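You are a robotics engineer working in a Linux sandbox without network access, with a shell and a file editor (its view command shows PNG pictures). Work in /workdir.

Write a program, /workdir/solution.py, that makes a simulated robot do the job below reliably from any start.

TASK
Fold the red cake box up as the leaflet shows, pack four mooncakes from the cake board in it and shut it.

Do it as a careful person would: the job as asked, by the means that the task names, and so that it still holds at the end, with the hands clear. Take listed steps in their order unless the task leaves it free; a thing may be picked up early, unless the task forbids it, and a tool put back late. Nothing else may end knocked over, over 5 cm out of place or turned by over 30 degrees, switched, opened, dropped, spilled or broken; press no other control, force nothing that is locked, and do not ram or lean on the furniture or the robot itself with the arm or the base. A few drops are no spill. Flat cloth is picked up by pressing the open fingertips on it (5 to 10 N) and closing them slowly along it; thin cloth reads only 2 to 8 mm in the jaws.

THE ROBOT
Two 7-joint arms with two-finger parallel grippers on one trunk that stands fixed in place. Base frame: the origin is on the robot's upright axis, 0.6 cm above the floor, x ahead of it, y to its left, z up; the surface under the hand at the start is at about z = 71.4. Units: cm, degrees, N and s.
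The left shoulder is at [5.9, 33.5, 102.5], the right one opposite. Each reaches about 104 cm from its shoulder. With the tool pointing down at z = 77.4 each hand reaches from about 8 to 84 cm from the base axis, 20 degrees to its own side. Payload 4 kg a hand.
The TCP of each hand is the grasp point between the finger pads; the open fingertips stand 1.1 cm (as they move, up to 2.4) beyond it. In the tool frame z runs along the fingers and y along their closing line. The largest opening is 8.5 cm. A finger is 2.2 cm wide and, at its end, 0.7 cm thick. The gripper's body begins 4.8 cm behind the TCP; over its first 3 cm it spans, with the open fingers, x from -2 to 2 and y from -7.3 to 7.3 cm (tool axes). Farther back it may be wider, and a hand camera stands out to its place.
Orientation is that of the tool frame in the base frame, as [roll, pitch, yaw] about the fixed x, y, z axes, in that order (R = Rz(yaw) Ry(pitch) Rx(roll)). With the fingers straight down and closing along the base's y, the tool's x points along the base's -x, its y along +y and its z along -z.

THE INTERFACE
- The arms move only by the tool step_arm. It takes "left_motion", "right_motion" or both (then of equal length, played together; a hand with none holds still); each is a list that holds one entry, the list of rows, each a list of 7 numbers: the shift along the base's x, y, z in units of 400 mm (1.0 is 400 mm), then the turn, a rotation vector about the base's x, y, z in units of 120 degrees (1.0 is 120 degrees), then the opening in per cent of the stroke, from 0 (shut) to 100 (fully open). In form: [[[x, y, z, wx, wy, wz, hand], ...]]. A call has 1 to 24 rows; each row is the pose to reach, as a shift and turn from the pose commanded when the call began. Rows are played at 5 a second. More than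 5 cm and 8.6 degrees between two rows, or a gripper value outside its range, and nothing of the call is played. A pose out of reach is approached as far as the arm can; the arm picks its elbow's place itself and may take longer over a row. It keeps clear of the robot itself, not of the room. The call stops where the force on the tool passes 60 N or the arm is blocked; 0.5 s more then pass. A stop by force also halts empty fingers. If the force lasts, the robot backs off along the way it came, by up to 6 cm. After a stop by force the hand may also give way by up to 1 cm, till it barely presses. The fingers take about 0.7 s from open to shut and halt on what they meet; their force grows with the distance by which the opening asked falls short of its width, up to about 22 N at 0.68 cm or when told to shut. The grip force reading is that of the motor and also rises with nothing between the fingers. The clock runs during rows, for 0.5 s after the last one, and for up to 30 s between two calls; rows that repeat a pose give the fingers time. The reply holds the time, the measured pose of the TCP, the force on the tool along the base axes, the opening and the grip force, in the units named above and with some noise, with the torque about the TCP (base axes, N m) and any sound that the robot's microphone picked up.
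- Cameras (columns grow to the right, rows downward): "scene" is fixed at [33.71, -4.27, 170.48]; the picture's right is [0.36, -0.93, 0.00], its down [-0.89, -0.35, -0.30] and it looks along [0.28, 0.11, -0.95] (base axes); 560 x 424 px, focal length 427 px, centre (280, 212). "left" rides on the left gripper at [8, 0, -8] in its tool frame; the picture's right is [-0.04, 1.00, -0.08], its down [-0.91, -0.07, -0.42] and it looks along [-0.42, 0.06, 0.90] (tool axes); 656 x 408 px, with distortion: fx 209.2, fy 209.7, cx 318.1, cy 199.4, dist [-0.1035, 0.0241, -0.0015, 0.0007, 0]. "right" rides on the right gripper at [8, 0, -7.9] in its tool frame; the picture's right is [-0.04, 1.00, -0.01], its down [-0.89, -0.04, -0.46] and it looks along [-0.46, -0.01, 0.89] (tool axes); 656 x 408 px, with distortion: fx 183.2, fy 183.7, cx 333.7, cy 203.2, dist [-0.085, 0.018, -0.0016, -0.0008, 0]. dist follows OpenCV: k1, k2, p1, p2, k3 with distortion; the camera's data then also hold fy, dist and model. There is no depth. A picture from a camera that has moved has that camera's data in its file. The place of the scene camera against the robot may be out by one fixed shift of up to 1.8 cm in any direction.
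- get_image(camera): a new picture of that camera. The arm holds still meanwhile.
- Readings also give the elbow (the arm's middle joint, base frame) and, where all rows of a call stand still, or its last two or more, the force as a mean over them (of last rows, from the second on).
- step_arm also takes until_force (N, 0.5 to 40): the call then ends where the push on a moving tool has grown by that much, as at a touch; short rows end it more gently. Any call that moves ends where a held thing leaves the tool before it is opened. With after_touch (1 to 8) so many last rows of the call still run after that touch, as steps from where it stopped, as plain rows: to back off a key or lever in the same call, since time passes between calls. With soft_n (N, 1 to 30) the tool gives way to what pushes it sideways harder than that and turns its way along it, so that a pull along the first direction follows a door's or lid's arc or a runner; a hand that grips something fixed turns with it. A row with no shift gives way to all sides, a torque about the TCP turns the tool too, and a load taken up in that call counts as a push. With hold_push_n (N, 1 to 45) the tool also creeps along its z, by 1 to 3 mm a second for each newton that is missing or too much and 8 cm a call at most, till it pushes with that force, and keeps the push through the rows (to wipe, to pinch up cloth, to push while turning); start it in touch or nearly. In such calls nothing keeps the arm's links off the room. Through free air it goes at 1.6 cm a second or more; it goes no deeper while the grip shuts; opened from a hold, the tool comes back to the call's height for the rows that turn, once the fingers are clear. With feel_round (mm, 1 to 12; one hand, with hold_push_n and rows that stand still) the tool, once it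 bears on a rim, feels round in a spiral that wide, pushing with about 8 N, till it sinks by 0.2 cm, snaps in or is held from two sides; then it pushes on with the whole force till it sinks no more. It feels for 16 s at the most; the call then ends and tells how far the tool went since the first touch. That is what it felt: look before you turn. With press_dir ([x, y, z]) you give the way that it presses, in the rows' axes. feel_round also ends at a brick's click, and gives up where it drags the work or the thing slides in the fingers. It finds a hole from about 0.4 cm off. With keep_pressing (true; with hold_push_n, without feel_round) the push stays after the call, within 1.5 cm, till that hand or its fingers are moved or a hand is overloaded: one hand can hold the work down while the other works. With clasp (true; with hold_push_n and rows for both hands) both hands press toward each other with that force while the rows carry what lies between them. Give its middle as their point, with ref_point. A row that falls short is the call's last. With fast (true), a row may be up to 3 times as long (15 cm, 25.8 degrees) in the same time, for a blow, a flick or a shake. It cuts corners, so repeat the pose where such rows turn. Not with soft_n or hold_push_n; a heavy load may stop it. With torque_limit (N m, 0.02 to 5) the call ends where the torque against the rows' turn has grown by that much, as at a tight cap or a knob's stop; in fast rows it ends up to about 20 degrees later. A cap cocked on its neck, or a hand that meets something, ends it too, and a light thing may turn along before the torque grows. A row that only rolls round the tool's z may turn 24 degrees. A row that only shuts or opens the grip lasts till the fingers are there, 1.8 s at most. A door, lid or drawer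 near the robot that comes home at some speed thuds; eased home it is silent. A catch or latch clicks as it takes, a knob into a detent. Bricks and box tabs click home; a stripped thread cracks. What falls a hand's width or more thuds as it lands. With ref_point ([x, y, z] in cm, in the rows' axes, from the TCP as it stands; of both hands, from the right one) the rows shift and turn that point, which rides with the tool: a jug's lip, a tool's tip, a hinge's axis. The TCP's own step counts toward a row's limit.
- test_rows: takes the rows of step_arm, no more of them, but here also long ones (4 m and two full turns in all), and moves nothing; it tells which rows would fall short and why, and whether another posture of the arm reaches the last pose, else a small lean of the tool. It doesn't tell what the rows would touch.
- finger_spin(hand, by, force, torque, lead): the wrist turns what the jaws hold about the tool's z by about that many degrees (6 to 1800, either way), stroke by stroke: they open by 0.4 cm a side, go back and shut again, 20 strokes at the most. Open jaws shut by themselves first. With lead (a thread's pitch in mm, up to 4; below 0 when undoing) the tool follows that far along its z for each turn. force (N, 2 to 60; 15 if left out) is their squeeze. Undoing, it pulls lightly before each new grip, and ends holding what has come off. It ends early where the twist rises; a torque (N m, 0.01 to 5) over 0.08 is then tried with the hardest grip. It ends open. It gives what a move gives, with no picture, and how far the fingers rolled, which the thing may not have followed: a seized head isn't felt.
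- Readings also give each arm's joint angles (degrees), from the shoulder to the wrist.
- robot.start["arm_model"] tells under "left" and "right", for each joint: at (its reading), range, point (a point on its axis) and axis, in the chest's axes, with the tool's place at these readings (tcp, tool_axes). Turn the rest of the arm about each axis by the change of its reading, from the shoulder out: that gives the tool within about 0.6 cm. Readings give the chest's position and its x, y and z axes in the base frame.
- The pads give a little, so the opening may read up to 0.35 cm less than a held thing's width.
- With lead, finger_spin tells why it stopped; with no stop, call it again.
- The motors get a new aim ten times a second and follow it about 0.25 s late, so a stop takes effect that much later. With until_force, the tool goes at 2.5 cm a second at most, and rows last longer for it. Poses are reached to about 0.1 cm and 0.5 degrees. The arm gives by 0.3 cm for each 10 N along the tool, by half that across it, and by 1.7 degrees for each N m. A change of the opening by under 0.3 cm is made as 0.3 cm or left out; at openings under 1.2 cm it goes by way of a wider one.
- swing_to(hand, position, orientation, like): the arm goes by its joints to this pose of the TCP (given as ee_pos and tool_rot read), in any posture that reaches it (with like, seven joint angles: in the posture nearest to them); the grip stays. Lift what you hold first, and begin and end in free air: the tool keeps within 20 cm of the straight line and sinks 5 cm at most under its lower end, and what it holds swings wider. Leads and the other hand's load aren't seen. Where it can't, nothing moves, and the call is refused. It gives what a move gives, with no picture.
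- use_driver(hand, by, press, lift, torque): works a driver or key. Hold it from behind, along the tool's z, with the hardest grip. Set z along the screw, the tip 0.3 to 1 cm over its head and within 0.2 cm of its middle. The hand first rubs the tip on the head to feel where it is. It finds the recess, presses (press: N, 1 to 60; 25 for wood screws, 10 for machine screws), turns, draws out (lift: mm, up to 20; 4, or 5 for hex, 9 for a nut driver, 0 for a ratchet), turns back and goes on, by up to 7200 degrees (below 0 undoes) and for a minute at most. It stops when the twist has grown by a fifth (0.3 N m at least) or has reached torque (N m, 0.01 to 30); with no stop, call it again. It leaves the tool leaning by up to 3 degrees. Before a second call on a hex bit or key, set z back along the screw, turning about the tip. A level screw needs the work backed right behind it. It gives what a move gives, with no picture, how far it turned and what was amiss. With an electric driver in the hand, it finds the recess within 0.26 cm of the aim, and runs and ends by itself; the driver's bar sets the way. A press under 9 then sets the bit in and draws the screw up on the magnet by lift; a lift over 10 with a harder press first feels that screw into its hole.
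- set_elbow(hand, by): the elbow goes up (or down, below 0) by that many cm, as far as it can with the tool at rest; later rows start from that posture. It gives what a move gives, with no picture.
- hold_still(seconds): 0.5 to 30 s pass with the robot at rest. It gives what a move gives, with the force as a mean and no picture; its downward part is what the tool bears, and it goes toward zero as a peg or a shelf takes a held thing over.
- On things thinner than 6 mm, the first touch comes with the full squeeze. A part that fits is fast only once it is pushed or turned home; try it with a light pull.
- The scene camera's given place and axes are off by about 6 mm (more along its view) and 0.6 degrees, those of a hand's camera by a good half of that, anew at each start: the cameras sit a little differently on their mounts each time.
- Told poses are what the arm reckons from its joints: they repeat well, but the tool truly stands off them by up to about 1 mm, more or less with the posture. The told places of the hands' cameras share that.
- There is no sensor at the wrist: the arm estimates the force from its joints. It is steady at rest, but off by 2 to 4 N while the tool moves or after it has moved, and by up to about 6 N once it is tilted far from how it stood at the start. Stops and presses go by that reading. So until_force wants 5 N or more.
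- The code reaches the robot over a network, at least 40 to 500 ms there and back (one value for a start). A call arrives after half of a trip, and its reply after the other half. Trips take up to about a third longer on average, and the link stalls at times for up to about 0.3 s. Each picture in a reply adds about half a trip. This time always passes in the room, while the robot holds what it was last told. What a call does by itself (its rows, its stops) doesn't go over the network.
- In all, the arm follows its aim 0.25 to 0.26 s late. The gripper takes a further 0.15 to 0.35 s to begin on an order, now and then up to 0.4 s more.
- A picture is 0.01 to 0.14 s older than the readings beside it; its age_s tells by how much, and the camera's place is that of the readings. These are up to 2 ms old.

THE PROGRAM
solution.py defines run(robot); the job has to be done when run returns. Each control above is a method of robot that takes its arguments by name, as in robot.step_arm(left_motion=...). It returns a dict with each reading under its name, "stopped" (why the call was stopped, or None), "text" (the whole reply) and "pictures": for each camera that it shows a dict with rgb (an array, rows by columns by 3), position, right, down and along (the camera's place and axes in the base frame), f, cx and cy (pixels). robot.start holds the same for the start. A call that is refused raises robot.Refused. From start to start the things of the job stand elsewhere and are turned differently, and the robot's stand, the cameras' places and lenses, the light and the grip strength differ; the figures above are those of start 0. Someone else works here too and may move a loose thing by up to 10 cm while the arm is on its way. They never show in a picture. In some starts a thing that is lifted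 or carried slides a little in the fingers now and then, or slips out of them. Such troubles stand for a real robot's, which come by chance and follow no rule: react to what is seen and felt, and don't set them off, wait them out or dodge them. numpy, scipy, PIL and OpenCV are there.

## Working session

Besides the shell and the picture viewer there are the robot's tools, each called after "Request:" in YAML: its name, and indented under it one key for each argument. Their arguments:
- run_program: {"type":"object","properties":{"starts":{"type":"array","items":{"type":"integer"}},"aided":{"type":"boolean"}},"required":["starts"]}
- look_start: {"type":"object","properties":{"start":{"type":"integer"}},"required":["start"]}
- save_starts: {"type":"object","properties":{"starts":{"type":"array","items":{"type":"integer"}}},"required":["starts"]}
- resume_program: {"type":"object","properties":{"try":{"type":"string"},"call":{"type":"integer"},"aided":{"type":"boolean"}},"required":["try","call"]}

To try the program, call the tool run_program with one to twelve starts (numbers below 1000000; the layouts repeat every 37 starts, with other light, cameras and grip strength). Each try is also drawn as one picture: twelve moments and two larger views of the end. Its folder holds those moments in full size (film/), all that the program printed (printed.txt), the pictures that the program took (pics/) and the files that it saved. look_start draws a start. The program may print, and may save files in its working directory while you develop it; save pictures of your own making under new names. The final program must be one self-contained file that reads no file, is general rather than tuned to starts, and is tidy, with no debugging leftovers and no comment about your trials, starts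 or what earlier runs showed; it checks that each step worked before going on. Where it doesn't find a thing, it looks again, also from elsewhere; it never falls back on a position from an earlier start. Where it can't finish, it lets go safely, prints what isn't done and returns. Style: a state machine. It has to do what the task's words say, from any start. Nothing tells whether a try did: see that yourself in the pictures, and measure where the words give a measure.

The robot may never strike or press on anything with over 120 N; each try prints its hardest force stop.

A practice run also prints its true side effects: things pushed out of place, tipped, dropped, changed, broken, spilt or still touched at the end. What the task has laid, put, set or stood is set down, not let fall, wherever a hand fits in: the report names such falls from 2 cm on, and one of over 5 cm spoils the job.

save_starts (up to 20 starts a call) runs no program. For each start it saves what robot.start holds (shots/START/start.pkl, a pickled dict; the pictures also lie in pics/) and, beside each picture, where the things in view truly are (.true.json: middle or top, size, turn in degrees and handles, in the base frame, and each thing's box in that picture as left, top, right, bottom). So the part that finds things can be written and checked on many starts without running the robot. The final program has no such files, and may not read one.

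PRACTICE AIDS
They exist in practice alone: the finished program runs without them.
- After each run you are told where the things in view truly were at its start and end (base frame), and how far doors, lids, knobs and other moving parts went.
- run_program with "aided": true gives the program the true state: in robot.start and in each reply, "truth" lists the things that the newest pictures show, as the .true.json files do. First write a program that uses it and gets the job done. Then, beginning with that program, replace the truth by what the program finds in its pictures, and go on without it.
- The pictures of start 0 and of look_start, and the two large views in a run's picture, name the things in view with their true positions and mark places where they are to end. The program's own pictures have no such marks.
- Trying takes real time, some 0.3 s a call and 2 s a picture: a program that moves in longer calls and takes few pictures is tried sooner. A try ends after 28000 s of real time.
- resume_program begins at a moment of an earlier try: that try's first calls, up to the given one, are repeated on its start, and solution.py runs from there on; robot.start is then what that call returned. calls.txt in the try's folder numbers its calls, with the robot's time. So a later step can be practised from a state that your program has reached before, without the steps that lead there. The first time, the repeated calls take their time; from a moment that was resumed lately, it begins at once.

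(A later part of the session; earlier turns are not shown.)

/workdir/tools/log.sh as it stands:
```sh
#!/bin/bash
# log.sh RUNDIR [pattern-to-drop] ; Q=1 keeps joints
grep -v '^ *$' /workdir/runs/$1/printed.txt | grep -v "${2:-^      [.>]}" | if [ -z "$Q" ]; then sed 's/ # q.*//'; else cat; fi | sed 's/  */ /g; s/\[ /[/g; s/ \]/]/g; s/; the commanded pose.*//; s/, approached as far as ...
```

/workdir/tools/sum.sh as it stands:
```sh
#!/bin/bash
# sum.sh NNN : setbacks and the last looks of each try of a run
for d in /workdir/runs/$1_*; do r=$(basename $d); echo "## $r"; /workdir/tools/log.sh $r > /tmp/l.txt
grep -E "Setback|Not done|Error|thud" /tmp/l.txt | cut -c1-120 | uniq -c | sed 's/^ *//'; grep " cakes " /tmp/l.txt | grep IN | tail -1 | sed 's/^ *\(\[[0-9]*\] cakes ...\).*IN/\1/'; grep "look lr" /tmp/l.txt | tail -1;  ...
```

```bash
cd /workdir && wc -l src/*.py && ls runs | tail -20 && W=300 tools/sum.sh 058
```

```text
  171 src/p0_base.py
  191 src/p1_vision.py
   57 src/p1_x_cakes.py
  118 src/p2_table.py
  207 src/p3_arms.py
  402 src/p5_job.py
  151 src/p6_lid.py
  132 src/p7_pack.py
   51 src/p8_run.py
   99 src/p9_dev.py
 1579 total
055_start25
055_start26
055_start31
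055_start32
055_start6
056_start2
056_start21
056_start25
056_start26
056_start31
056_start6
057_start26
058_start1
058_start16
058_start2
058_start28
058_start31
058_start32
058_start36
058_start9
## 058_start1
1 Setback at "fold one side up": the left side is not up
[491] cakes 4/4 [-3.3 3.5 1.6] [3.2 3.6 1.6] [-3.3 -2.8 1.6] [3. -2.8 1.6]
 [519] look lr [50.5 8. -85.3] err [-0.08 -0.15] -0.1 ag [0.96 0.93] ba=82/nan li=96/94 fl=90/nan 
## 058_start16
1 Setback at "fold one side up": the right side is not up
1 Setback at "shut the lid": the lid is not shut
1 Setback at "shut the lid": stopped in row 4 (left hand): the force on the tool passed its limit at 60 N (the readings ar
1 Setback at "shut the lid": the lid does not go down
1 Setback at "shut the lid": stopped in row 1 (left hand): the force on the tool passed its limit at 60 N (the readings ar
1 Setback at "shut the lid": the lid does not go down
1 Not done: shut the lid
[466] cakes 4/4 [-3.2 3.6 1.7] [3.2 3.7 1.7] [-3.2 -2.8 1.7] [3.2 -2.8 1.7]
 [568] look lr [47.3 12. -91.8] err [0.14 0.01] 0.1 ag [0.83 0.87] ba=54/nan li=46/52 fl=90/46 RBE=90/104 
## 058_start2
1 Setback at "fold the other side up": the right side is not up
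5 Setback at "roll the inner wall in": the inner wall jams
1 Not done: roll the inner wall in; make room for the lid; raise the lid; fold the left wing in; fold the right wing in; f
 [311] look lr [51.4 17.6 -82.3] err [-0.1 0.06] 0.2 ag [0.92 0.95] fr=48/41 ri=5/52 in=73/30 
## 058_start28
1 Setback at "pack the cakes": it slipped out of the fingers
[440] cakes 4/4 [-3.2 3.5 1.7] [3.2 3.6 1.7] [-3.2 -2.9 1.7] [3.3 -2.9 1.7]
 [467] look lr [51.2 0.9 -86.] err [-0.03 -0.2] -0.5 ag [0.99 0.91] ba=84/nan li=96/94 fl=90/nan 
## 058_start31
[474] cakes 4/4 [-3.2 3.6 1.8] [3.4 3.4 1.8] [-3.2 -3. 1.8] [3.2 -2.9 1.8]
 [501] look lr [61.1 9. -71.2] err [-0.02 -0.14] 0.2 ag [0.99 0.95] ba=84/nan li=95/92 fl=90/87 
## 058_start32
1 Setback at "fold one side up": the left side is not up
1 Setback at "pack the cakes": there is no cake between the fingers
[623] cakes 4/4 [-3.3 3.6 1.8] [3.1 3.6 1.8] [-3.2 -3. 1.8] [3.1 -2.9 1.8]
 [650] look lr [46.4 13. -91.1] err [-0.01 -0.09] 0.4 ag [0.94 0.92] ba=84/nan li=95/94 fl=90/nan LW=83/92 
## 058_start36
1 Setback at "fold one side up": the left side is not up
[516] cakes 4/4 [-2.9 3.3 1.5] [3.3 3.5 1.5] [-3. -3.3 1.5] [3.3 -2.9 1.5]
 [544] look lr [62.6 8.4 -67.4] err [0.06 -0.06] 0.3 ag [0.98 0.95] ba=84/nan li=95/nan fl=90/86 
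## 058_start9
1 Setback at "fold one side up": the left side is not up
1 Setback at "fold the other side up": the right side is not up
[536] cakes 4/4 [-3.3 3.5 1.7] [3.3 3.4 1.7] [-3.2 -3. 1.7] [3.1 -3. 1.7]
 [564] look lr [49.8 5.9 -86.4] err [0.01 -0.19] -0.2 ag [0.98 0.9] ba=84/nan li=96/93 fl=90/nan 
```

```bash
cd /workdir && cat src/p0_base.py src/p3_arms.py
```

```text
"""Fold the red cake box as its leaflet shows, pack four mooncakes in it and shut it.

The job is a state machine (class Job). Each state looks, acts and looks again; it names the
next state only when the pictures show that its step has worked. The box is followed by fitting
a hinged model of its panels to its red outline in the hand cameras' pictures.

Units are cm, degrees and N. The box frame has its origin on the table under the middle of the
box's floor, with x to the right, y toward the lid and z up.
"""
import collections
import itertools
import re
from functools import partial
from operator import itemgetter

import cv2
import numpy as np
from scipy import ndimage, optimize, sparse
from scipy.sparse import csgraph
from scipy.spatial.transform import Rotation

X, Y, Z = np.eye(3)
LEFT, RIGHT = 'left', 'right'
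OTHER = {LEFT: RIGHT, RIGHT: LEFT}
SIGN = {LEFT: -1, RIGHT: 1}
first = itemgetter(0)


class Setback(Exception):
    """A step did not work; it may be tried again."""


def require(condition, complaint):
    if not condition:
        raise Setback(complaint)


# ---------------------------------------------------------------------------------- geometry

def vec(*values):
    return np.array(values, float)


def unit(v):
    return v / np.linalg.norm(v, axis=-1, keepdims=True)


def polar(angle):
    return vec(np.cos(np.radians(angle)), np.sin(np.radians(angle)))


def turn(axis, angle):
    return Rotation.from_rotvec(unit(axis) * np.radians(angle)).as_matrix()


def wrap(angle):
    return (angle + 180) % 360 - 180


def placed(points, poses):
    """Points (n, 2) of the box frame on the table (m, n, 2), for poses (m, 3) of x, y, yaw."""
    poses = np.atleast_2d(poses)
    cos, sin = polar(poses[:, 2])[:, :, None]
    x, y = np.asarray(points, float).T[:2]
    return np.stack([poses[:, :1] + cos * x - sin * y, poses[:, 1:2] + sin * x + cos * y], -1)


def lattice(*axes):
    return np.stack(np.meshgrid(*axes, indexing='ij'), -1).astype(float)


def along_outline(corners, spacing):
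    """Evenly spaced points on a polygon's edges, with the direction of the edge at each."""
    corners = np.asarray(corners, float)
    points, directions = [], []
    for a, b in zip(corners, np.roll(corners, -1, 0)):
        count = max(1, round(np.linalg.norm(b - a) / spacing))
        points += [a + (b - a) * (i + 0.5) / count for i in range(count)]
        directions += [unit(b - a)] * count
    return np.array(points), np.array(directions)


# ----------------------------------------------------------------------------- the box model

CARD = 0.3
WALL = 4.3
SIDE_X, END_Y, EAR_Y, WING_X = 7.65, 8.15, 7.83, 7.22
LID = 15.3


def cut_pattern():
    """The panels as they lie flat: name -> (parent, point on hinge, hinge axis, corners)."""
    def both_sides(*half):
        return [*half, *[(-x, y) for x, y in reversed(half)]]

    lid_y = END_Y + WALL
    flap_y = lid_y + LID
    panels = {
        'floor': (None, (0, 0), X, both_sides((SIDE_X, -END_Y), (SIDE_X, END_Y))),
        'front': ('floor', (0, -END_Y), -X, both_sides((7.75, -12.47), (7.75, -END_Y))),
        'rim': ('front', (0, -12.47), -X, both_sides((7.75, -13.16), (7.75, -12.47))),
        'inner': ('rim', (0, -13.16), -X, both_sides(
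            (2.4, -17.1), (2.6, -17.4), (5.9, -17.4), (6.1, -17.1), (7.1, -17.1), (7.4, -13.16))),
        'back': ('floor', (0, END_Y), X, both_sides((7.75, END_Y), (7.75, lid_y))),
        'lid': ('back', (0, lid_y), X, both_sides((7.3, lid_y), (7.3, flap_y))),
        'flap': ('lid', (0, flap_y), X, both_sides((6.7, flap_y), (5.6, 31.2))),
    }
    for side, s in SIGN.items():
        def part(parent, hinge, axis, *corners):
            return parent, (s * hinge[0], hinge[1]), axis, [(s * x, y) for x, y in corners]

        wall = side + ' side'
        panels[wall] = part('floor', (SIDE_X, 0), -s * Y,
                            (SIDE_X, -EAR_Y), (12, -EAR_Y), (12, EAR_Y), (SIDE_X, EAR_Y))
        panels[side + ' front ear'] = part(wall, (0, -EAR_Y), -X, (8, -EAR_Y), (11.8, -EAR_Y),
                                           (11.8, -12.2), (10.9, -13.25), (8, -13.25))
        panels[side + ' back ear'] = part(wall, (0, EAR_Y), X, (8, EAR_Y), (11.8, EAR_Y),
                                          (11.8, 11.7), (10.9, 12.75), (8, 12.75))
        panels[side + ' wing'] = part('lid', (WING_X, 0), -s * Y, (WING_X, 13.1), (9.4, 14.6),
                                      (10.65, 17), (10.65, 25.7), (WING_X, 27.1))
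    return panels


PANELS = cut_pattern()
RIMS = {name: along_outline(panel[3], 0.8) for name, panel in PANELS.items()}


class Box:
    """Where the box stands (x, y, z of the table, yaw) and how far each crease is folded."""

    def __init__(self, **state):
        self.state = {**dict.fromkeys(PANELS, 0.0), **state}
        self.pose = vec(self['x'], self['y'], self['yaw'])
        self.origin = vec(self['x'], self['y'], self['z'])
        self.axes = turn(Z, self['yaw'])
        self.ex, self.ey = self.axes.T[:2]

    def __getitem__(self, key):
        return self.state[key]

    def changed(self, changes):
        return Box(**{**self.state, **dict(changes)})

    def moved_to(self, pose):
        return self.changed(zip(('x', 'y', 'yaw'), pose))

    def point(self, x, y, z):
        return self.origin + self.axes @ (x, y, z)

    def panel_frames(self):
        """For each panel the rotation and shift that take it from the flat pattern to its place."""
        frames = {None: (self.axes, self.point(0, 0, CARD / 2))}
        folds = Rotation.from_rotvec([p[2] * np.radians(self[n]) for n, p in PANELS.items()])
        for (name, (parent, hinge, _, _)), fold in zip(PANELS.items(), folds.as_matrix()):
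            rotation, shift = frames[parent]
            pivot = vec(*hinge, 0)
            frames[name] = rotation @ fold, shift + rotation @ (pivot - fold @ pivot)
        return frames

    def rims(self, eye):
        """Points round that face of each panel which the eye sees, and the edges' directions."""
        frames = self.panel_frames()
        points, directions = [], []
        for name, (flat, along) in RIMS.items():
            rotation, shift = frames[name]
            normal = rotation[:, 2] * np.sign(rotation[:, 2] @ (eye - shift))
            points.append(flat @ rotation.T[:2] + shift + normal * CARD / 2)
            directions.append(along @ rotation.T[:2])
        return points, directions


# ---------------------------------------------------------------------------------- the arms

NEAR, REACH = 26, 70.5  # how near to the shoulder and how far from it the wrist may come
HAND_LENGTH = 31.0      # from the wrist to the TCP
FINGER_HALF = 1.1       # half the width of a finger
STROKE = 8.5
FULL_SQUEEZE = 0.68     # how far under a thing's width the jaws reach their full force


class Pose(collections.namedtuple('Pose', 'tip rotation gap', defaults=[0.0])):
    """A hand's pose, told by the point between its fingertips, and its opening."""

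    @staticmethod
    def finger_length(gap):
        """How far the fingertips stand beyond the TCP; the fingers swing on links."""
        return np.sqrt(5.749 ** 2 - (gap / 2 - 0.55) ** 2) - 3.27

    @classmethod
    def by_corner(cls, point, rotation, side, gap=0.0):
        """The pose that has the fingertips' edge on the tool's +x or -x side at point."""
        return cls(point - side * FINGER_HALF * rotation[:, 0], rotation, gap)

    @property
    def tcp(self):
        return self.tip - self.rotation[:, 2] * self.finger_length(self.gap)

    def shifted(self, by):
        return self._replace(tip=self.tip + by)

    def opened(self, gap):
        """The same TCP with another opening."""
        return Pose(self.tcp + self.rotation[:, 2] * self.finger_length(gap), self.rotation, gap)


def upright(camera_side):
    """The tool pointing down, with its camera to that side."""
    return np.column_stack([camera_side, np.cross(-Z, camera_side), -Z])


def leaning(rotation, toward, angle):
    return turn(np.cross(Z, toward), angle) @ rotation


def heading(angle):
    return vec(*polar(angle), 0)


def attitude(rotation):
    """A hand's rotation as its lean about x and y from pointing down, and its camera's azimuth."""
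    axis = np.cross(-Z, rotation[:, 2]) + 1e-9 * X
    lean = np.degrees(np.arccos(np.clip(-rotation[2, 2], -1, 1)))
    camera_side = turn(axis, -lean) @ rotation[:, 0]
    return vec(*unit(axis)[:2] * lean, np.degrees(np.arctan2(camera_side[1], camera_side[0])))


def from_attitude(lean_x, lean_y, azimuth):
    return Rotation.from_rotvec((lean_x, lean_y, 0), degrees=True).as_matrix() @ upright(heading(azimuth))


class Slipped(Setback):
    """What was carried has left the fingers."""


class OutOfReach(Setback):
    """An arm fell short of a pose."""


class Arms:
    """Moves the hands through poses and keeps track of what each was last told."""

    MIDDLE_AZIMUTH = {LEFT: 315, RIGHT: 45}     # with the last joint in the middle of its range
    ELBOW_OUT = [-15, 30, -45, 85, 20, 75, 145]

    def __init__(self, robot):
        self.robot = robot
        self.reply = start = robot.start
        self.clicks = 0
        self.aim = {h: Pose(None, None, min(start[h + '_finger_gap'], STROKE)) for h in OTHER}
        self.aim = {h: self.measured(h) for h in OTHER}
        self.shoulders = {h: start['chest position'] + start['arm_model'][h]['point'][1] @ vec(*start['chest axes'])
                          for h in OTHER}

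    def measured(self, hand):
        rotation = Rotation.from_euler('xyz', self.reply[hand + '_tool_rot'], degrees=True).as_matrix()
        gap = self.aim[hand].gap
        return Pose(self.reply[hand + '_ee_pos'] + rotation[:, 2] * Pose.finger_length(gap), rotation, gap)

    def give(self, hand):
        """How far the hand is pushed off its aim; it gives about 1 cm for 20 N."""
        return self.measured(hand).tcp - self.aim[hand].tcp

    def opening(self, hand):
        return self.reply[hand + '_finger_gap']

    def squeeze(self, hand):
        return self.reply[hand + '_grip_force']

    def strain(self, hand, point, rotation):
        """By how much the wrist would be too far from the shoulder, or too near to it."""
        wrist = point - rotation[:, 2] * (HAND_LENGTH + Pose.finger_length(0))
        distance = np.linalg.norm(wrist - self.shoulders[hand])
        return max(distance - REACH, NEAR - distance, 0)

    def in_reach(self, hand, point, rotation, axis=None):
        """The rotation, turned about axis by no more than the arm needs to reach the point."""
        if axis is None:
            axis = np.cross(Z, point - self.shoulders[hand])
        angles = np.radians(sorted(range(-45, 46), key=abs))
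        options = Rotation.from_rotvec(np.outer(angles, unit(axis))).as_matrix() @ rotation
        return min(options, key=lambda r: self.strain(hand, point, r))

    def reaching(self, hand, point, rotation, side=0, axis=None):
        """A pose within reach that has the fingertips' middle, or an edge of them, at point."""
        return Pose.by_corner(point, self.in_reach(hand, point, rotation, axis), side)

    def rows(self, hand, poses, step=4.0, least=1):
        """Poses from the hand's aim through the given ones, at most step apart."""
        rows, last = [], self.aim[hand]
        for pose in poses:
            start = last.opened(pose.gap)
            twist = Rotation.from_matrix(pose.rotation @ start.rotation.T).as_rotvec()
            way = max(np.linalg.norm(pose.tip - start.tip) / step, np.degrees(np.linalg.norm(twist)) / 8)
            count = max(least, int(np.ceil(way - 1e-6)))
            rows += [Pose(start.tip + (pose.tip - start.tip) * t,
                          Rotation.from_rotvec(twist * t).as_matrix() @ start.rotation, pose.gap)
                     for t in np.arange(1, count + 1) / count]
            last = pose
        return rows

    def encode(self, hand, pose):
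        aim = self.aim[hand]
        twist = Rotation.from_matrix(pose.rotation @ aim.rotation.T).as_rotvec(degrees=True)
        return np.r_[(pose.tcp - aim.tcp) / 40, twist / 120, np.clip(pose.gap / STROKE, 0, 1) * 100].tolist()

    def play(self, paths, carrying=False, **options):
        """Play rows for one hand or both. With until_force, tell whether it ended at a touch."""
        while any(paths.values()):
            count = min(24, max(map(len, paths.values())))
            batch = {h: (rows + rows[-1:] * count)[:count] for h, rows in paths.items() if rows}
            self.reply = self.robot.step_arm(
                **{h + '_motion': [[self.encode(h, row) for row in rows]] for h, rows in batch.items()}, **options)
            self.clicks += self.reply['text'].count('click')
            self.aim.update({h: rows[-1] for h, rows in batch.items()})
            stop = self.reply['stopped']
            if not stop and 'out of reach' not in self.reply['text']:
                paths = {h: rows[count:] for h, rows in paths.items()}
                continue
            row = re.search(r'row (\d+)', stop or '')
            played = int(np.clip(int(row.group(1)), 1, count)) if row else count
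            self.aim.update({h: rows[played - 1] for h, rows in batch.items()})
            rest = {h: [self.aim[h], *paths.get(h, [])[played:]] for h in OTHER}
            self.aim.update({h: self.measured(h) for h in (OTHER if stop else batch)})
            if stop and 'left the tool' in stop:
                if carrying:
                    raise Slipped('it slipped out of the fingers')
                paths = {h: self.rows(h, poses) for h, poses in rest.items()}
            elif stop and 'until_force' in options:
                return True
            else:
                raise Setback(stop) if stop else OutOfReach('a pose is out of reach')
        return False

    def move(self, hand, *poses, step=4.0, dwell=0, **options):
        return self.play({hand: self.rows(hand, poses + poses[-1:] * dwell, step)}, **options)

    def move_both(self, poses, count):
        """Move both hands, each to its pose, in the same rows."""
        self.play({hand: self.rows(hand, [pose], least=count) for hand, pose in poses.items()})

    def travel(self, hand, goal, *poses, step=4.0):
        """Move through free air, turning the wrist the way round that it can go."""
        start, middle = self.aim[hand], self.MIDDLE_AZIMUTH[hand]
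        before, after = attitude(start.rotation), attitude(goal.rotation)
        by_joint = middle + SIGN[hand] * self.reply[hand + '_joint angles'][-1]
        before[2], after[2] = by_joint + wrap(before[2] - by_joint), middle + wrap(after[2] - middle)
        count = 1 + int(np.linalg.norm(after - before) / 30)
        way = [Pose(start.tip + (goal.tip - start.tip) * t, from_attitude(*before + (after - before) * t), goal.gap)
               for t in np.arange(1, count) / count]
        poses = goal, *poses
        try:
            self.move(hand, *way, *poses, step=step)
        except OutOfReach:
            self.raise_elbow(hand)
            self.move(hand, *poses, step=step)
        if np.linalg.norm(self.give(hand)) > 0.35:
            self.aim[hand] = self.measured(hand)
            self.move(hand, poses[-1], step=step)
        require(np.linalg.norm(self.give(hand)) <= 0.35, f'something is in the way of the {hand} hand')

    def swing(self, hand, pose):
        """Go to a pose by the joints, so that the arm ends with its elbow out."""
        self.grip(hand, pose.gap)
        self.reply = self.robot.swing_to(
            hand=hand, position=pose.tcp.tolist(), like=self.ELBOW_OUT,
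            orientation=Rotation.from_matrix(pose.rotation).as_euler('xyz', degrees=True).tolist())
        self.aim[hand] = self.measured(hand)

    def raise_elbow(self, hand):
        self.reply = self.robot.set_elbow(hand=hand, by=25)

    def grip(self, hand, gap, dwell=3):
        self.move(hand, self.aim[hand].opened(gap), dwell=dwell)

    def wait(self, seconds):
        self.reply = self.robot.hold_still(seconds=seconds)
```

```bash
cd /workdir && cat src/p5_job.py
```

```text
# ----------------------------------------------------------------------------------- the job

TABLE_GUESS = 71.4
TRIES = 5
AGAIN, DONE = 'again', 'done'
LOCKED = {'front': 90, 'rim': 87, 'inner': 93, 'left side': 91, 'right side': 91,
          'left front ear': 90, 'right front ear': 90}


def behind_panel(radius, angle):
    """The point on the outer face of a panel, folded up by angle, at radius from its hinge."""
    return (0, CARD / 2) + radius * polar(angle) - CARD / 2 * polar(angle + 90)


def out_of_the_way(hand, away):
    """The rotation of a hand that holds the box down and leans away from the work."""
    camera_side = max(np.cross(Z, away), np.cross(away, Z), key=lambda v: v @ heading(180 - 65 * SIGN[hand]))
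    return leaning(upright(camera_side), away, 25)


class Workplace:
    """What all the states share: the arms, the cameras, the box as last seen, and common moves."""

    def __init__(self, robot):
        self.robot = robot
        self.arms = Arms(robot)
        self.mounts = {hand: np.zeros(6) for hand in OTHER}
        self.red_levels = dict.fromkeys(OTHER, 0.55)
        self.box = None
        self.table = None
        self.in_work = {}       # the creases being folded, with the angles that they may have
        self.loose = set()      # the creases that were folded and that nothing holds

    # -- looking

    def view(self, hand):
        view = View(self.robot.get_image(camera=hand)['pictures'][hand], self.mounts[hand])
        view.set_red_level(self.red_levels[hand])
        return view

    def look(self, *hands, folds=None):
        """Find the box anew. folds names creases that were just worked, with angles to try."""
        views = [self.view(hand) for hand in hands]
        folds = folds or {}
        doubts = {**POSE_DOUBT, **dict.fromkeys(sorted(self.loose), 3), **dict.fromkeys(folds, 6)}

        def fitted(box):
            box = refine(views, search_folds(views, box, folds), doubts)[0]
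            return np.mean([view.agreement(box) for view in views]), box

        quality, box = fitted(self.box)
        for good_enough, *search in ((0.85, 13, 32, 1), (0.6, 30, 180, 2)):
            if quality < good_enough:
                quality, box = max((quality, box), fitted(search_pose(views[0], self.box, *search)), key=first)
        require(quality > 0.5, 'the box does not look as it should')
        self.box = self.box.changed({name: box[name] for name in (*POSE_DOUBT, *folds)})
        return self.box

    def inspect(self, expected=()):
        """Look at the box and the creases in work from both sides, with the hands off it."""
        self.box = self.box.changed(expected)
        self.stand_by(LEFT, RIGHT)
        self.look(LEFT, RIGHT, folds=self.in_work)
        self.loose |= set(self.in_work)
        return self.box

    # -- moving

    def park(self, hand):
        y, azimuth = (-26, 180) if hand == RIGHT else (np.clip(self.box['y'] + 30, 34, 54), 200)
        self.arms.travel(hand, Pose(vec(46, y, TABLE_GUESS + 26), upright(heading(azimuth))))

    def untangle(self):
        """Bring each arm in front of its shoulder, with its elbow out."""
        for hand in sorted(OTHER, key=lambda h: SIGN[h] * self.arms.aim[h].tip[1]):
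            self.arms.swing(hand, Pose(vec(48, -SIGN[hand] * 26, TABLE_GUESS + 32), upright(-X)))

    def stand_by(self, *hands):
        """Bring hands to their waiting places, above and beside the box."""
        for hand in hands:
            spot = self.box.origin + (-1, -SIGN[hand] * 20, 17)
            self.arms.travel(hand, self.arms.reaching(hand, spot, upright(-X)))

    def outward(self, hand):
        return SIGN[hand] * self.box.ex

    def approach(self, hand, target):
        """Bring a hand to the pose target() by the box, while the other hand watches the box."""
        for _ in range(TRIES):
            self.stand_by(OTHER[hand])
            self.arms.travel(hand, target())
            before = self.box.pose
            if np.all(abs(self.look(OTHER[hand]).pose - before) < (1.5, 1.5, 5)):
                return self.box
        raise Setback('the box does not stay in its place')

    def hold(self, hand, spot, rotation, press, side=0):
        """Pin the box to the table: press the fingertips on a spot, aiming press cm under it."""
        def above(height):
            return self.arms.reaching(hand, self.box.point(*spot) + height * Z, self.box.axes @ slant, side)

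        slant = self.box.axes.T @ rotation
        self.approach(hand, lambda: above(12 - spot[2]))
        self.arms.travel(hand, above(11 - spot[2]), above(0.7), step=1.5)
        self.arms.move(hand, above(-press), step=0.6)
        require(self.arms.give(hand)[2] > press - 0.5, 'the box is not under the fingers')
        return self.look(OTHER[hand])

    def hold_floor(self, hand, spot, away):
        return self.hold(hand, (*spot, CARD), out_of_the_way(hand, away), 1.8)

    def lift_off(self, hand):
        aim = self.arms.aim[hand]
        self.arms.move(hand, aim.shifted(2.4 * Z), step=0.8)
        clear = self.arms.reaching(hand, vec(*aim.tip[:2], self.box['z'] + 12), aim.rotation)
        self.arms.move(hand, clear._replace(gap=aim.gap), step=2)

    def let_go(self):
        """Draw both hands back along their fingers; the one that pins the box goes last."""
        for hand in sorted(OTHER, key=lambda h: self.arms.give(h)[2]):
            for _ in range(2):
                try:
                    self.draw_back(hand)
                    break
                except OutOfReach:
                    self.arms.raise_elbow(hand)
                except Setback as trouble:
                    print(f'The {hand} hand could not draw back all the way: {trouble}')

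    def draw_back(self, hand):
        arms = self.arms
        if arms.opening(hand) > 0.1:
            arms.grip(hand, np.clip(arms.opening(hand) + 0.8, 3, STROKE))
        pose = arms.measured(hand).shifted(0.5 * Z)
        back = pose.tip - 8 * pose.rotation[:, 2]
        clear = [arms.reaching(hand, point, pose.rotation)._replace(gap=pose.gap)
                 for point in (back, vec(*back[:2], max(back[2], TABLE_GUESS + 17)))]
        if pose.tip[2] < TABLE_GUESS + 24:
            arms.move(hand, pose, *clear, step=1)

    def slide_box(self, *needs):
        """Slide the box with the left hand to where the coming work can best be done."""
        arms = self.arms
        for _ in range(TRIES):
            goal = self.table.best_pose(needs, arms.shoulders)
            now, best = self.table.awkwardness([self.box.pose, goal], needs[0], arms.shoulders)
            if now < best + 2:
                return
            self.park(RIGHT)
            self.drag(goal)
        raise Setback('the box does not follow the hand')

    def drag(self, goal):
        """Pinch a side wall and lead the box by it along a free route."""
        arms = self.arms
        x = -SIDE_X if self.box['left side'] > 60 else SIDE_X

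        def over(pose, height, gap=0):
            box = self.box.moved_to(pose)
            return Pose(box.point(x, 0, height), upright(-box.ey), gap)

        self.stand_by(LEFT)
        start = self.look(LEFT).pose
        arms.travel(LEFT, over(start, 10, 3.5), over(start, 1.6, 3.5), step=2)
        arms.move(LEFT, over(start, 1.6), dwell=4)
        require(0.05 < arms.opening(LEFT) < 0.6, 'the wall is not between the fingers')
        route = self.table.route(start, goal)
        arms.move(LEFT, *(over(pose, 1.8) for pose in (start, *route)), step=1.2, dwell=1)
        arms.move(LEFT, over(goal, 1.6), over(goal, 1.6, 3.5), dwell=3)
        self.lift_off(LEFT)
        self.box = self.box.moved_to(goal)
        self.inspect()


class Survey(Workplace):
    """The states that find the blank and the table and measure how the cameras sit."""

    LOOKOUTS = ((48, 16), (56, 28), (54, 2))

    def find_box(self):
        self.untangle()
        for x, y in self.LOOKOUTS:
            self.arms.travel(LEFT, Pose(vec(x, y, TABLE_GUESS + 30), upright(-X)))
            view = self.view(LEFT)
            box = find_blank(view, TABLE_GUESS)
            if view.agreement(box) > 0.8:
                self.box, self.red_levels[LEFT] = box, view.red_level
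                return
        raise Setback('the flat box is nowhere in sight')

    def feel_table(self):
        """Take the table's height from a touch on the box's floor."""
        arms = self.arms
        spot = Pose(self.box.point(0, 0, CARD), upright(-X))
        arms.travel(LEFT, spot.shifted(10 * Z), spot.shifted(3 * Z))
        touched = arms.move(LEFT, spot.shifted(-2.5 * Z), step=0.25, until_force=8)
        tip = arms.measured(LEFT).tip
        arms.travel(LEFT, spot.shifted(20 * Z))
        require(touched, 'the table is not where it seemed')
        self.box = self.box.changed({'z': tip[2] - CARD})
        require(np.linalg.norm(self.look(LEFT).origin - tip) < 6, 'the box has been moved')

    def calibrate(self, hand, azimuths):
        """Fit the camera's mount to pictures of the flat blank, taken with the hand turned about."""
        views = []
        for azimuth, (y, height) in zip(azimuths, ((0, 14), (7, 27), (12, 17))):
            spot = self.box.point(0, y, height)
            self.arms.travel(hand, self.arms.reaching(hand, spot, upright(heading(azimuth))))
            views.append(self.view(hand))
        self.red_levels[hand] = np.median([learn_red_level(view, self.box) for view in views])
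        for view in views:
            view.set_red_level(self.red_levels[hand])
        box, mount = refine(views, self.box, POSE_DOUBT, np.zeros(6))
        if min(view.agreement(box) for view in views) < 0.8:
            self.box = find_blank(views[-1], box['z']).changed({'z': box['z']})
            raise Setback('the box has been moved')
        self.box, self.mounts[hand] = box, mount
        return views

    def map_table(self):
        self.park(RIGHT)
        views = self.calibrate(LEFT, (180, 340, 260))
        self.park(LEFT)
        views += [self.view(LEFT), *self.calibrate(RIGHT, (20, 100, 180))]
        self.table = TableMap(views, self.box)
        self.stand_by(RIGHT)


class Tray(Workplace):
    """The states that fold the tray: the leaflet's pictures 2 to 5.

    A crease springs back to about two thirds of its fold, so each is folded well past its end.
    """

    def prise_up(self, hand, hinge, outward, width, rotation, top, pull):
        """Raise a panel that lies flat: press on its cut edge and carry that up by friction."""
        arms, holder = self.arms, OTHER[hand]
        side = -np.sign(rotation[:, 0] @ outward)

        def at(u, z):
            return arms.reaching(hand, hinge + u * outward + z * Z, rotation, side)

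        def corner():
            return arms.measured(hand).tip - FINGER_HALF * outward - hinge

        arms.travel(hand, at(width + 0.8, 9), at(width + 0.8, 1), step=3)
        arms.move(hand, at(width + 0.8, -0.25), step=0.5)
        hinge = hinge + corner()[2] * Z
        arms.move(hand, at(width + 0.8, -0.1), at(width, -0.1), step=0.5)
        pinned = arms.aim[holder]
        arms.move_both({hand: at(width - 1.7, -0.1), holder: pinned.shifted(pull * outward)}, 5)
        pivot = vec(corner() @ outward - width, CARD / 2)

        def arc(angle):
            push = min(angle / 4, 4) * polar(angle + 90) - np.interp(angle, [30, 50], [21, 16]) * polar(angle)
            return at(*(pivot + width * polar(angle) - CARD / 2 * polar(angle + 90) + push * (0.08, 0.05)))

        arms.move(hand, *map(arc, range(0, top + 1, 4)), step=0.5, dwell=4)
        arms.move_both({hand: at(width + 1, width * polar(top)[1]), holder: pinned}, 5)
        arms.move(hand, at(width + 1.2, 0.3), step=1)

    def fold_first_side(self):
        """Fold the side that is the easier to get at as the blank lies."""
        box, table, shoulders = self.box, self.table, self.arms.shoulders

        def difficulty(option):
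            side, away = option
            worker, holder = box.origin + 14 * self.outward(side), box.origin + 14 * away
            stretch = [np.linalg.norm((p - shoulders[h])[:2]) - REACH for h, p in ((LEFT, worker), (RIGHT, holder))]
            wanting = [*stretch, 1 - table.depth(worker[:2]), 4 - table.room(worker[None, :2])[0]]
            return (np.maximum(wanting, 0) ** 2).sum() + (holder - worker)[1] / 2 + 12 * away @ self.outward(side)

        side, away = min(((side, turn(Z, swing) @ -self.outward(side))
                          for side in OTHER for swing in range(-40, 41, 10)), key=difficulty)
        self.fold_side(side, LEFT, away)

    def fold_second_side(self):
        side = min(OTHER, key=lambda s: self.box[s + ' side'])
        self.fold_side(side, side, -self.outward(side))

    def fold_side(self, side, hand, away):
        arms, name = self.arms, side + ' side'
        self.in_work = {name: range(0, 91, 10), side + ' front ear': (-25, 0), side + ' back ear': (-25, 0)}
        box = self.hold_floor(OTHER[hand], (0, 0), away)
        outward = self.outward(side)
        hinge = box.origin + SIDE_X * outward

        def at(u, z, lean=0):
            return arms.reaching(hand, hinge + u * outward + z * Z, leaning(upright(-outward), outward, lean), 1)

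        def arc(angle):
            return at(*behind_panel(3.6, angle), np.interp(angle, [50, 95], [0, 20]))

        if box[name] < 12:
            self.prise_up(hand, hinge, outward, 4.35, upright(-outward), 48, 0.5)
        else:
            arms.travel(hand, at(5.6, 9), at(5.6, 0.4), step=2)
        arms.move(hand, at(4, 0.3), *map(arc, np.linspace(15, 162, 24)), step=0.7)
        arms.wait(4)
        arms.move(hand, *map(arc, (125, 100, 80, 65)), at(7, 9), step=1.5)
        self.lift_off(OTHER[hand])
        require(self.inspect({name: 90})[name] > 72, f'the {name} is not up')

    def fold_ear(self, hand, end):
        arms, name, wall = self.arms, f'{hand} {end} ear', hand + ' side'
        sign = 1 if end == 'back' else -1
        self.in_work = {name: range(-30, 91, 15), wall: range(60, 91, 10)}
        box = self.hold_floor(OTHER[hand], (0, -4 * sign), -self.outward(hand))

        def at(u, v, z):
            """The finger's middle, 1.5 cm up from its tip, u outside the wall and v beyond its end."""
            point = box.point(SIGN[hand] * (SIDE_X + u), sign * (EAR_Y + v), z)
            rotation = arms.in_reach(hand, point, upright(-box.ey), box.ex)
            return Pose(point + 1.5 * rotation[:, 2], rotation)

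        def arc(angle, z=2.7):
            return at(*(3.9 * polar(90 + angle) + 1.3 * polar(angle)), z)

        arms.travel(hand, arc(-60, 8.5))
        arms.travel(hand, arc(-60), step=1.5)
        arms.move(hand, *map(arc, range(-48, 161, 8)))
        arms.wait(3)
        arms.move(hand, *map(arc, (135, 110, 90, 70, 60)), arc(60, 8.5), at(3.8, -4, 8.5))
        arms.move(hand, at(3.8, -4, 4), at(1.15, -4, 4), step=1, dwell=3)
        arms.move(hand, at(3.8, -4, 4), at(6, -4, 10), step=1.5)
        self.lift_off(OTHER[hand])
        box = self.inspect({name: 90, wall: 90})
        require(box[name] > 55 and box[wall] > 75, f'the {name} is not folded in')

    def hold_for_front(self):
        return self.hold_floor(LEFT, (-1.2, 1.6), unit(self.box.ey - self.box.ex))

    def fold_front(self):
        """Curl the front's three creases, then push the front wall upright."""
        arms = self.arms
        self.in_work = {'front': range(0, 71, 10), 'inner': range(0, 61, 15)}
        box = self.hold_for_front()

        def at(u, z, lean=0):
            rotation = leaning(upright(-box.ey), -box.ey, lean)
            return arms.reaching(RIGHT, box.point(0, -END_Y - u, z), rotation, -1, box.ey)

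        def curl(angle):
            point = (0, 0.1) + WALL * polar(angle) + 0.7 * polar(2 * angle) + 2.7 * polar(3 * angle + 12)
            return at(*point, min(20, angle * 1.5))

        def push(angle):
            return at(*(3.4 * polar(angle)), np.interp(angle, [15, 30, 55, 85], [20, 30, 25, 0]))

        arms.travel(RIGHT, at(10, 12).shifted(14 * box.ex))
        if box['front'] + box['inner'] < 15:
            self.prise_up(RIGHT, box.point(0, -12.9, 0), -box.ey, 4.2, upright(-box.ey), 56, 0.9)
        else:
            arms.travel(RIGHT, at(10, 10), at(10, 0.4), step=2)
        arms.move(RIGHT, at(8.5, 0.3), *map(curl, range(0, 41, 2)), step=0.7)
        arms.wait(2)
        arms.move(RIGHT, curl(30), curl(20), at(9, 3, 10), at(8, 0.6, 10), step=1)
        arms.move(RIGHT, at(6, 0.7, 15), at(4.7, 0.8, 18), *map(push, range(18, 99, 8)), step=0.7)
        arms.wait(3)
        arms.move(RIGHT, at(4, 3), at(6, 5), at(6, 12), at(6, 14).shifted(14 * box.ex))
        self.lift_off(LEFT)
        require(self.inspect({'front': 45, 'rim': 3, 'inner': 45})['front'] > 33, 'the front wall is not up')

    def roll_inner_wall(self):
        """Draw the inner wall over the ears, pinch it upright and press on it till its tabs click."""
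        arms = self.arms
        self.in_work = {'front': range(40, 91, 10), 'rim': (3, 30, 87), 'inner': (45, 70, 93)}
        box = self.hold_for_front()

        def astride(y, z, lean=-20, squeeze=0):
            """The inner fingertip at y, z and the outer finger against the front wall or its top."""
            point = box.point(2.3, y, z + 0.3)
            slant = leaning(leaning(upright(-box.ex), box.ex, 22), box.ey, lean)
            rotation = arms.in_reach(RIGHT, point, slant, box.ex)
            _, inward, up = rotation[:, 1] @ box.axes
            span = 3.6 if z > 4.5 else (y + 8.3) / inward if up > 0 else (y + 8.3) * inward + (z - 4.5) * up
            return Pose(point - rotation[:, 1] * span / 2, rotation, span - squeeze)

        def on_rim(z, y=-7.7, x=-4.7):
            return Pose(box.point(x, y, z), leaning(upright(box.ey), -box.ex, 42))

        arms.travel(RIGHT, astride(-14.5, 14).shifted(12 * box.ex), astride(-14.5, 11))
        arms.move(RIGHT, astride(-14.5, 6), step=1.5)
        over_the_top = ((-11, 6.8), (-8.5, 7.7), (-7, 7.9), (-5.9, 7.3), (-5.2, 6.2), (-5, 5))
        arms.move(RIGHT, *itertools.starmap(astride, over_the_top), step=1)
        for place in ((-5.2, 3.9), (-5.7, 3, -10), (-6.3, 2.4, 0), (-6.5, 2.3, 18), (-6.6, 2.2, 36, 0.3),
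                      (-7, 2, 36, 0.7), (-7.1, 1.9, 18, 0.3), (-7.35, 1.5, 0)):
            arms.move(RIGHT, astride(*place), step=0.3, dwell=2)
        require(0.6 < arms.opening(RIGHT) < 1.7, 'the inner wall jams')
        self.lift_off(LEFT)
        arms.travel(LEFT, on_rim(11, x=-7), on_rim(6), step=2)
        for _ in range(3):
            arms.move(LEFT, on_rim(arms.measured(LEFT).tip[2] - box['z'] - 1.7, -7.2), step=0.4, dwell=3)
        arms.move(RIGHT, astride(-7.35, 1.8, 0, -2), dwell=4)
        arms.move(RIGHT, *(arms.aim[RIGHT].shifted(x * box.ex + z * Z) for x, z in ((3, 7), (12, 12))), step=3)
        self.lift_off(LEFT)
        box = self.inspect(LOCKED)
        require(arms.clicks and box['front'] > 80, 'the inner wall has not locked')
        self.box = box.changed(LOCKED)
        self.loose -= set(LOCKED)
```

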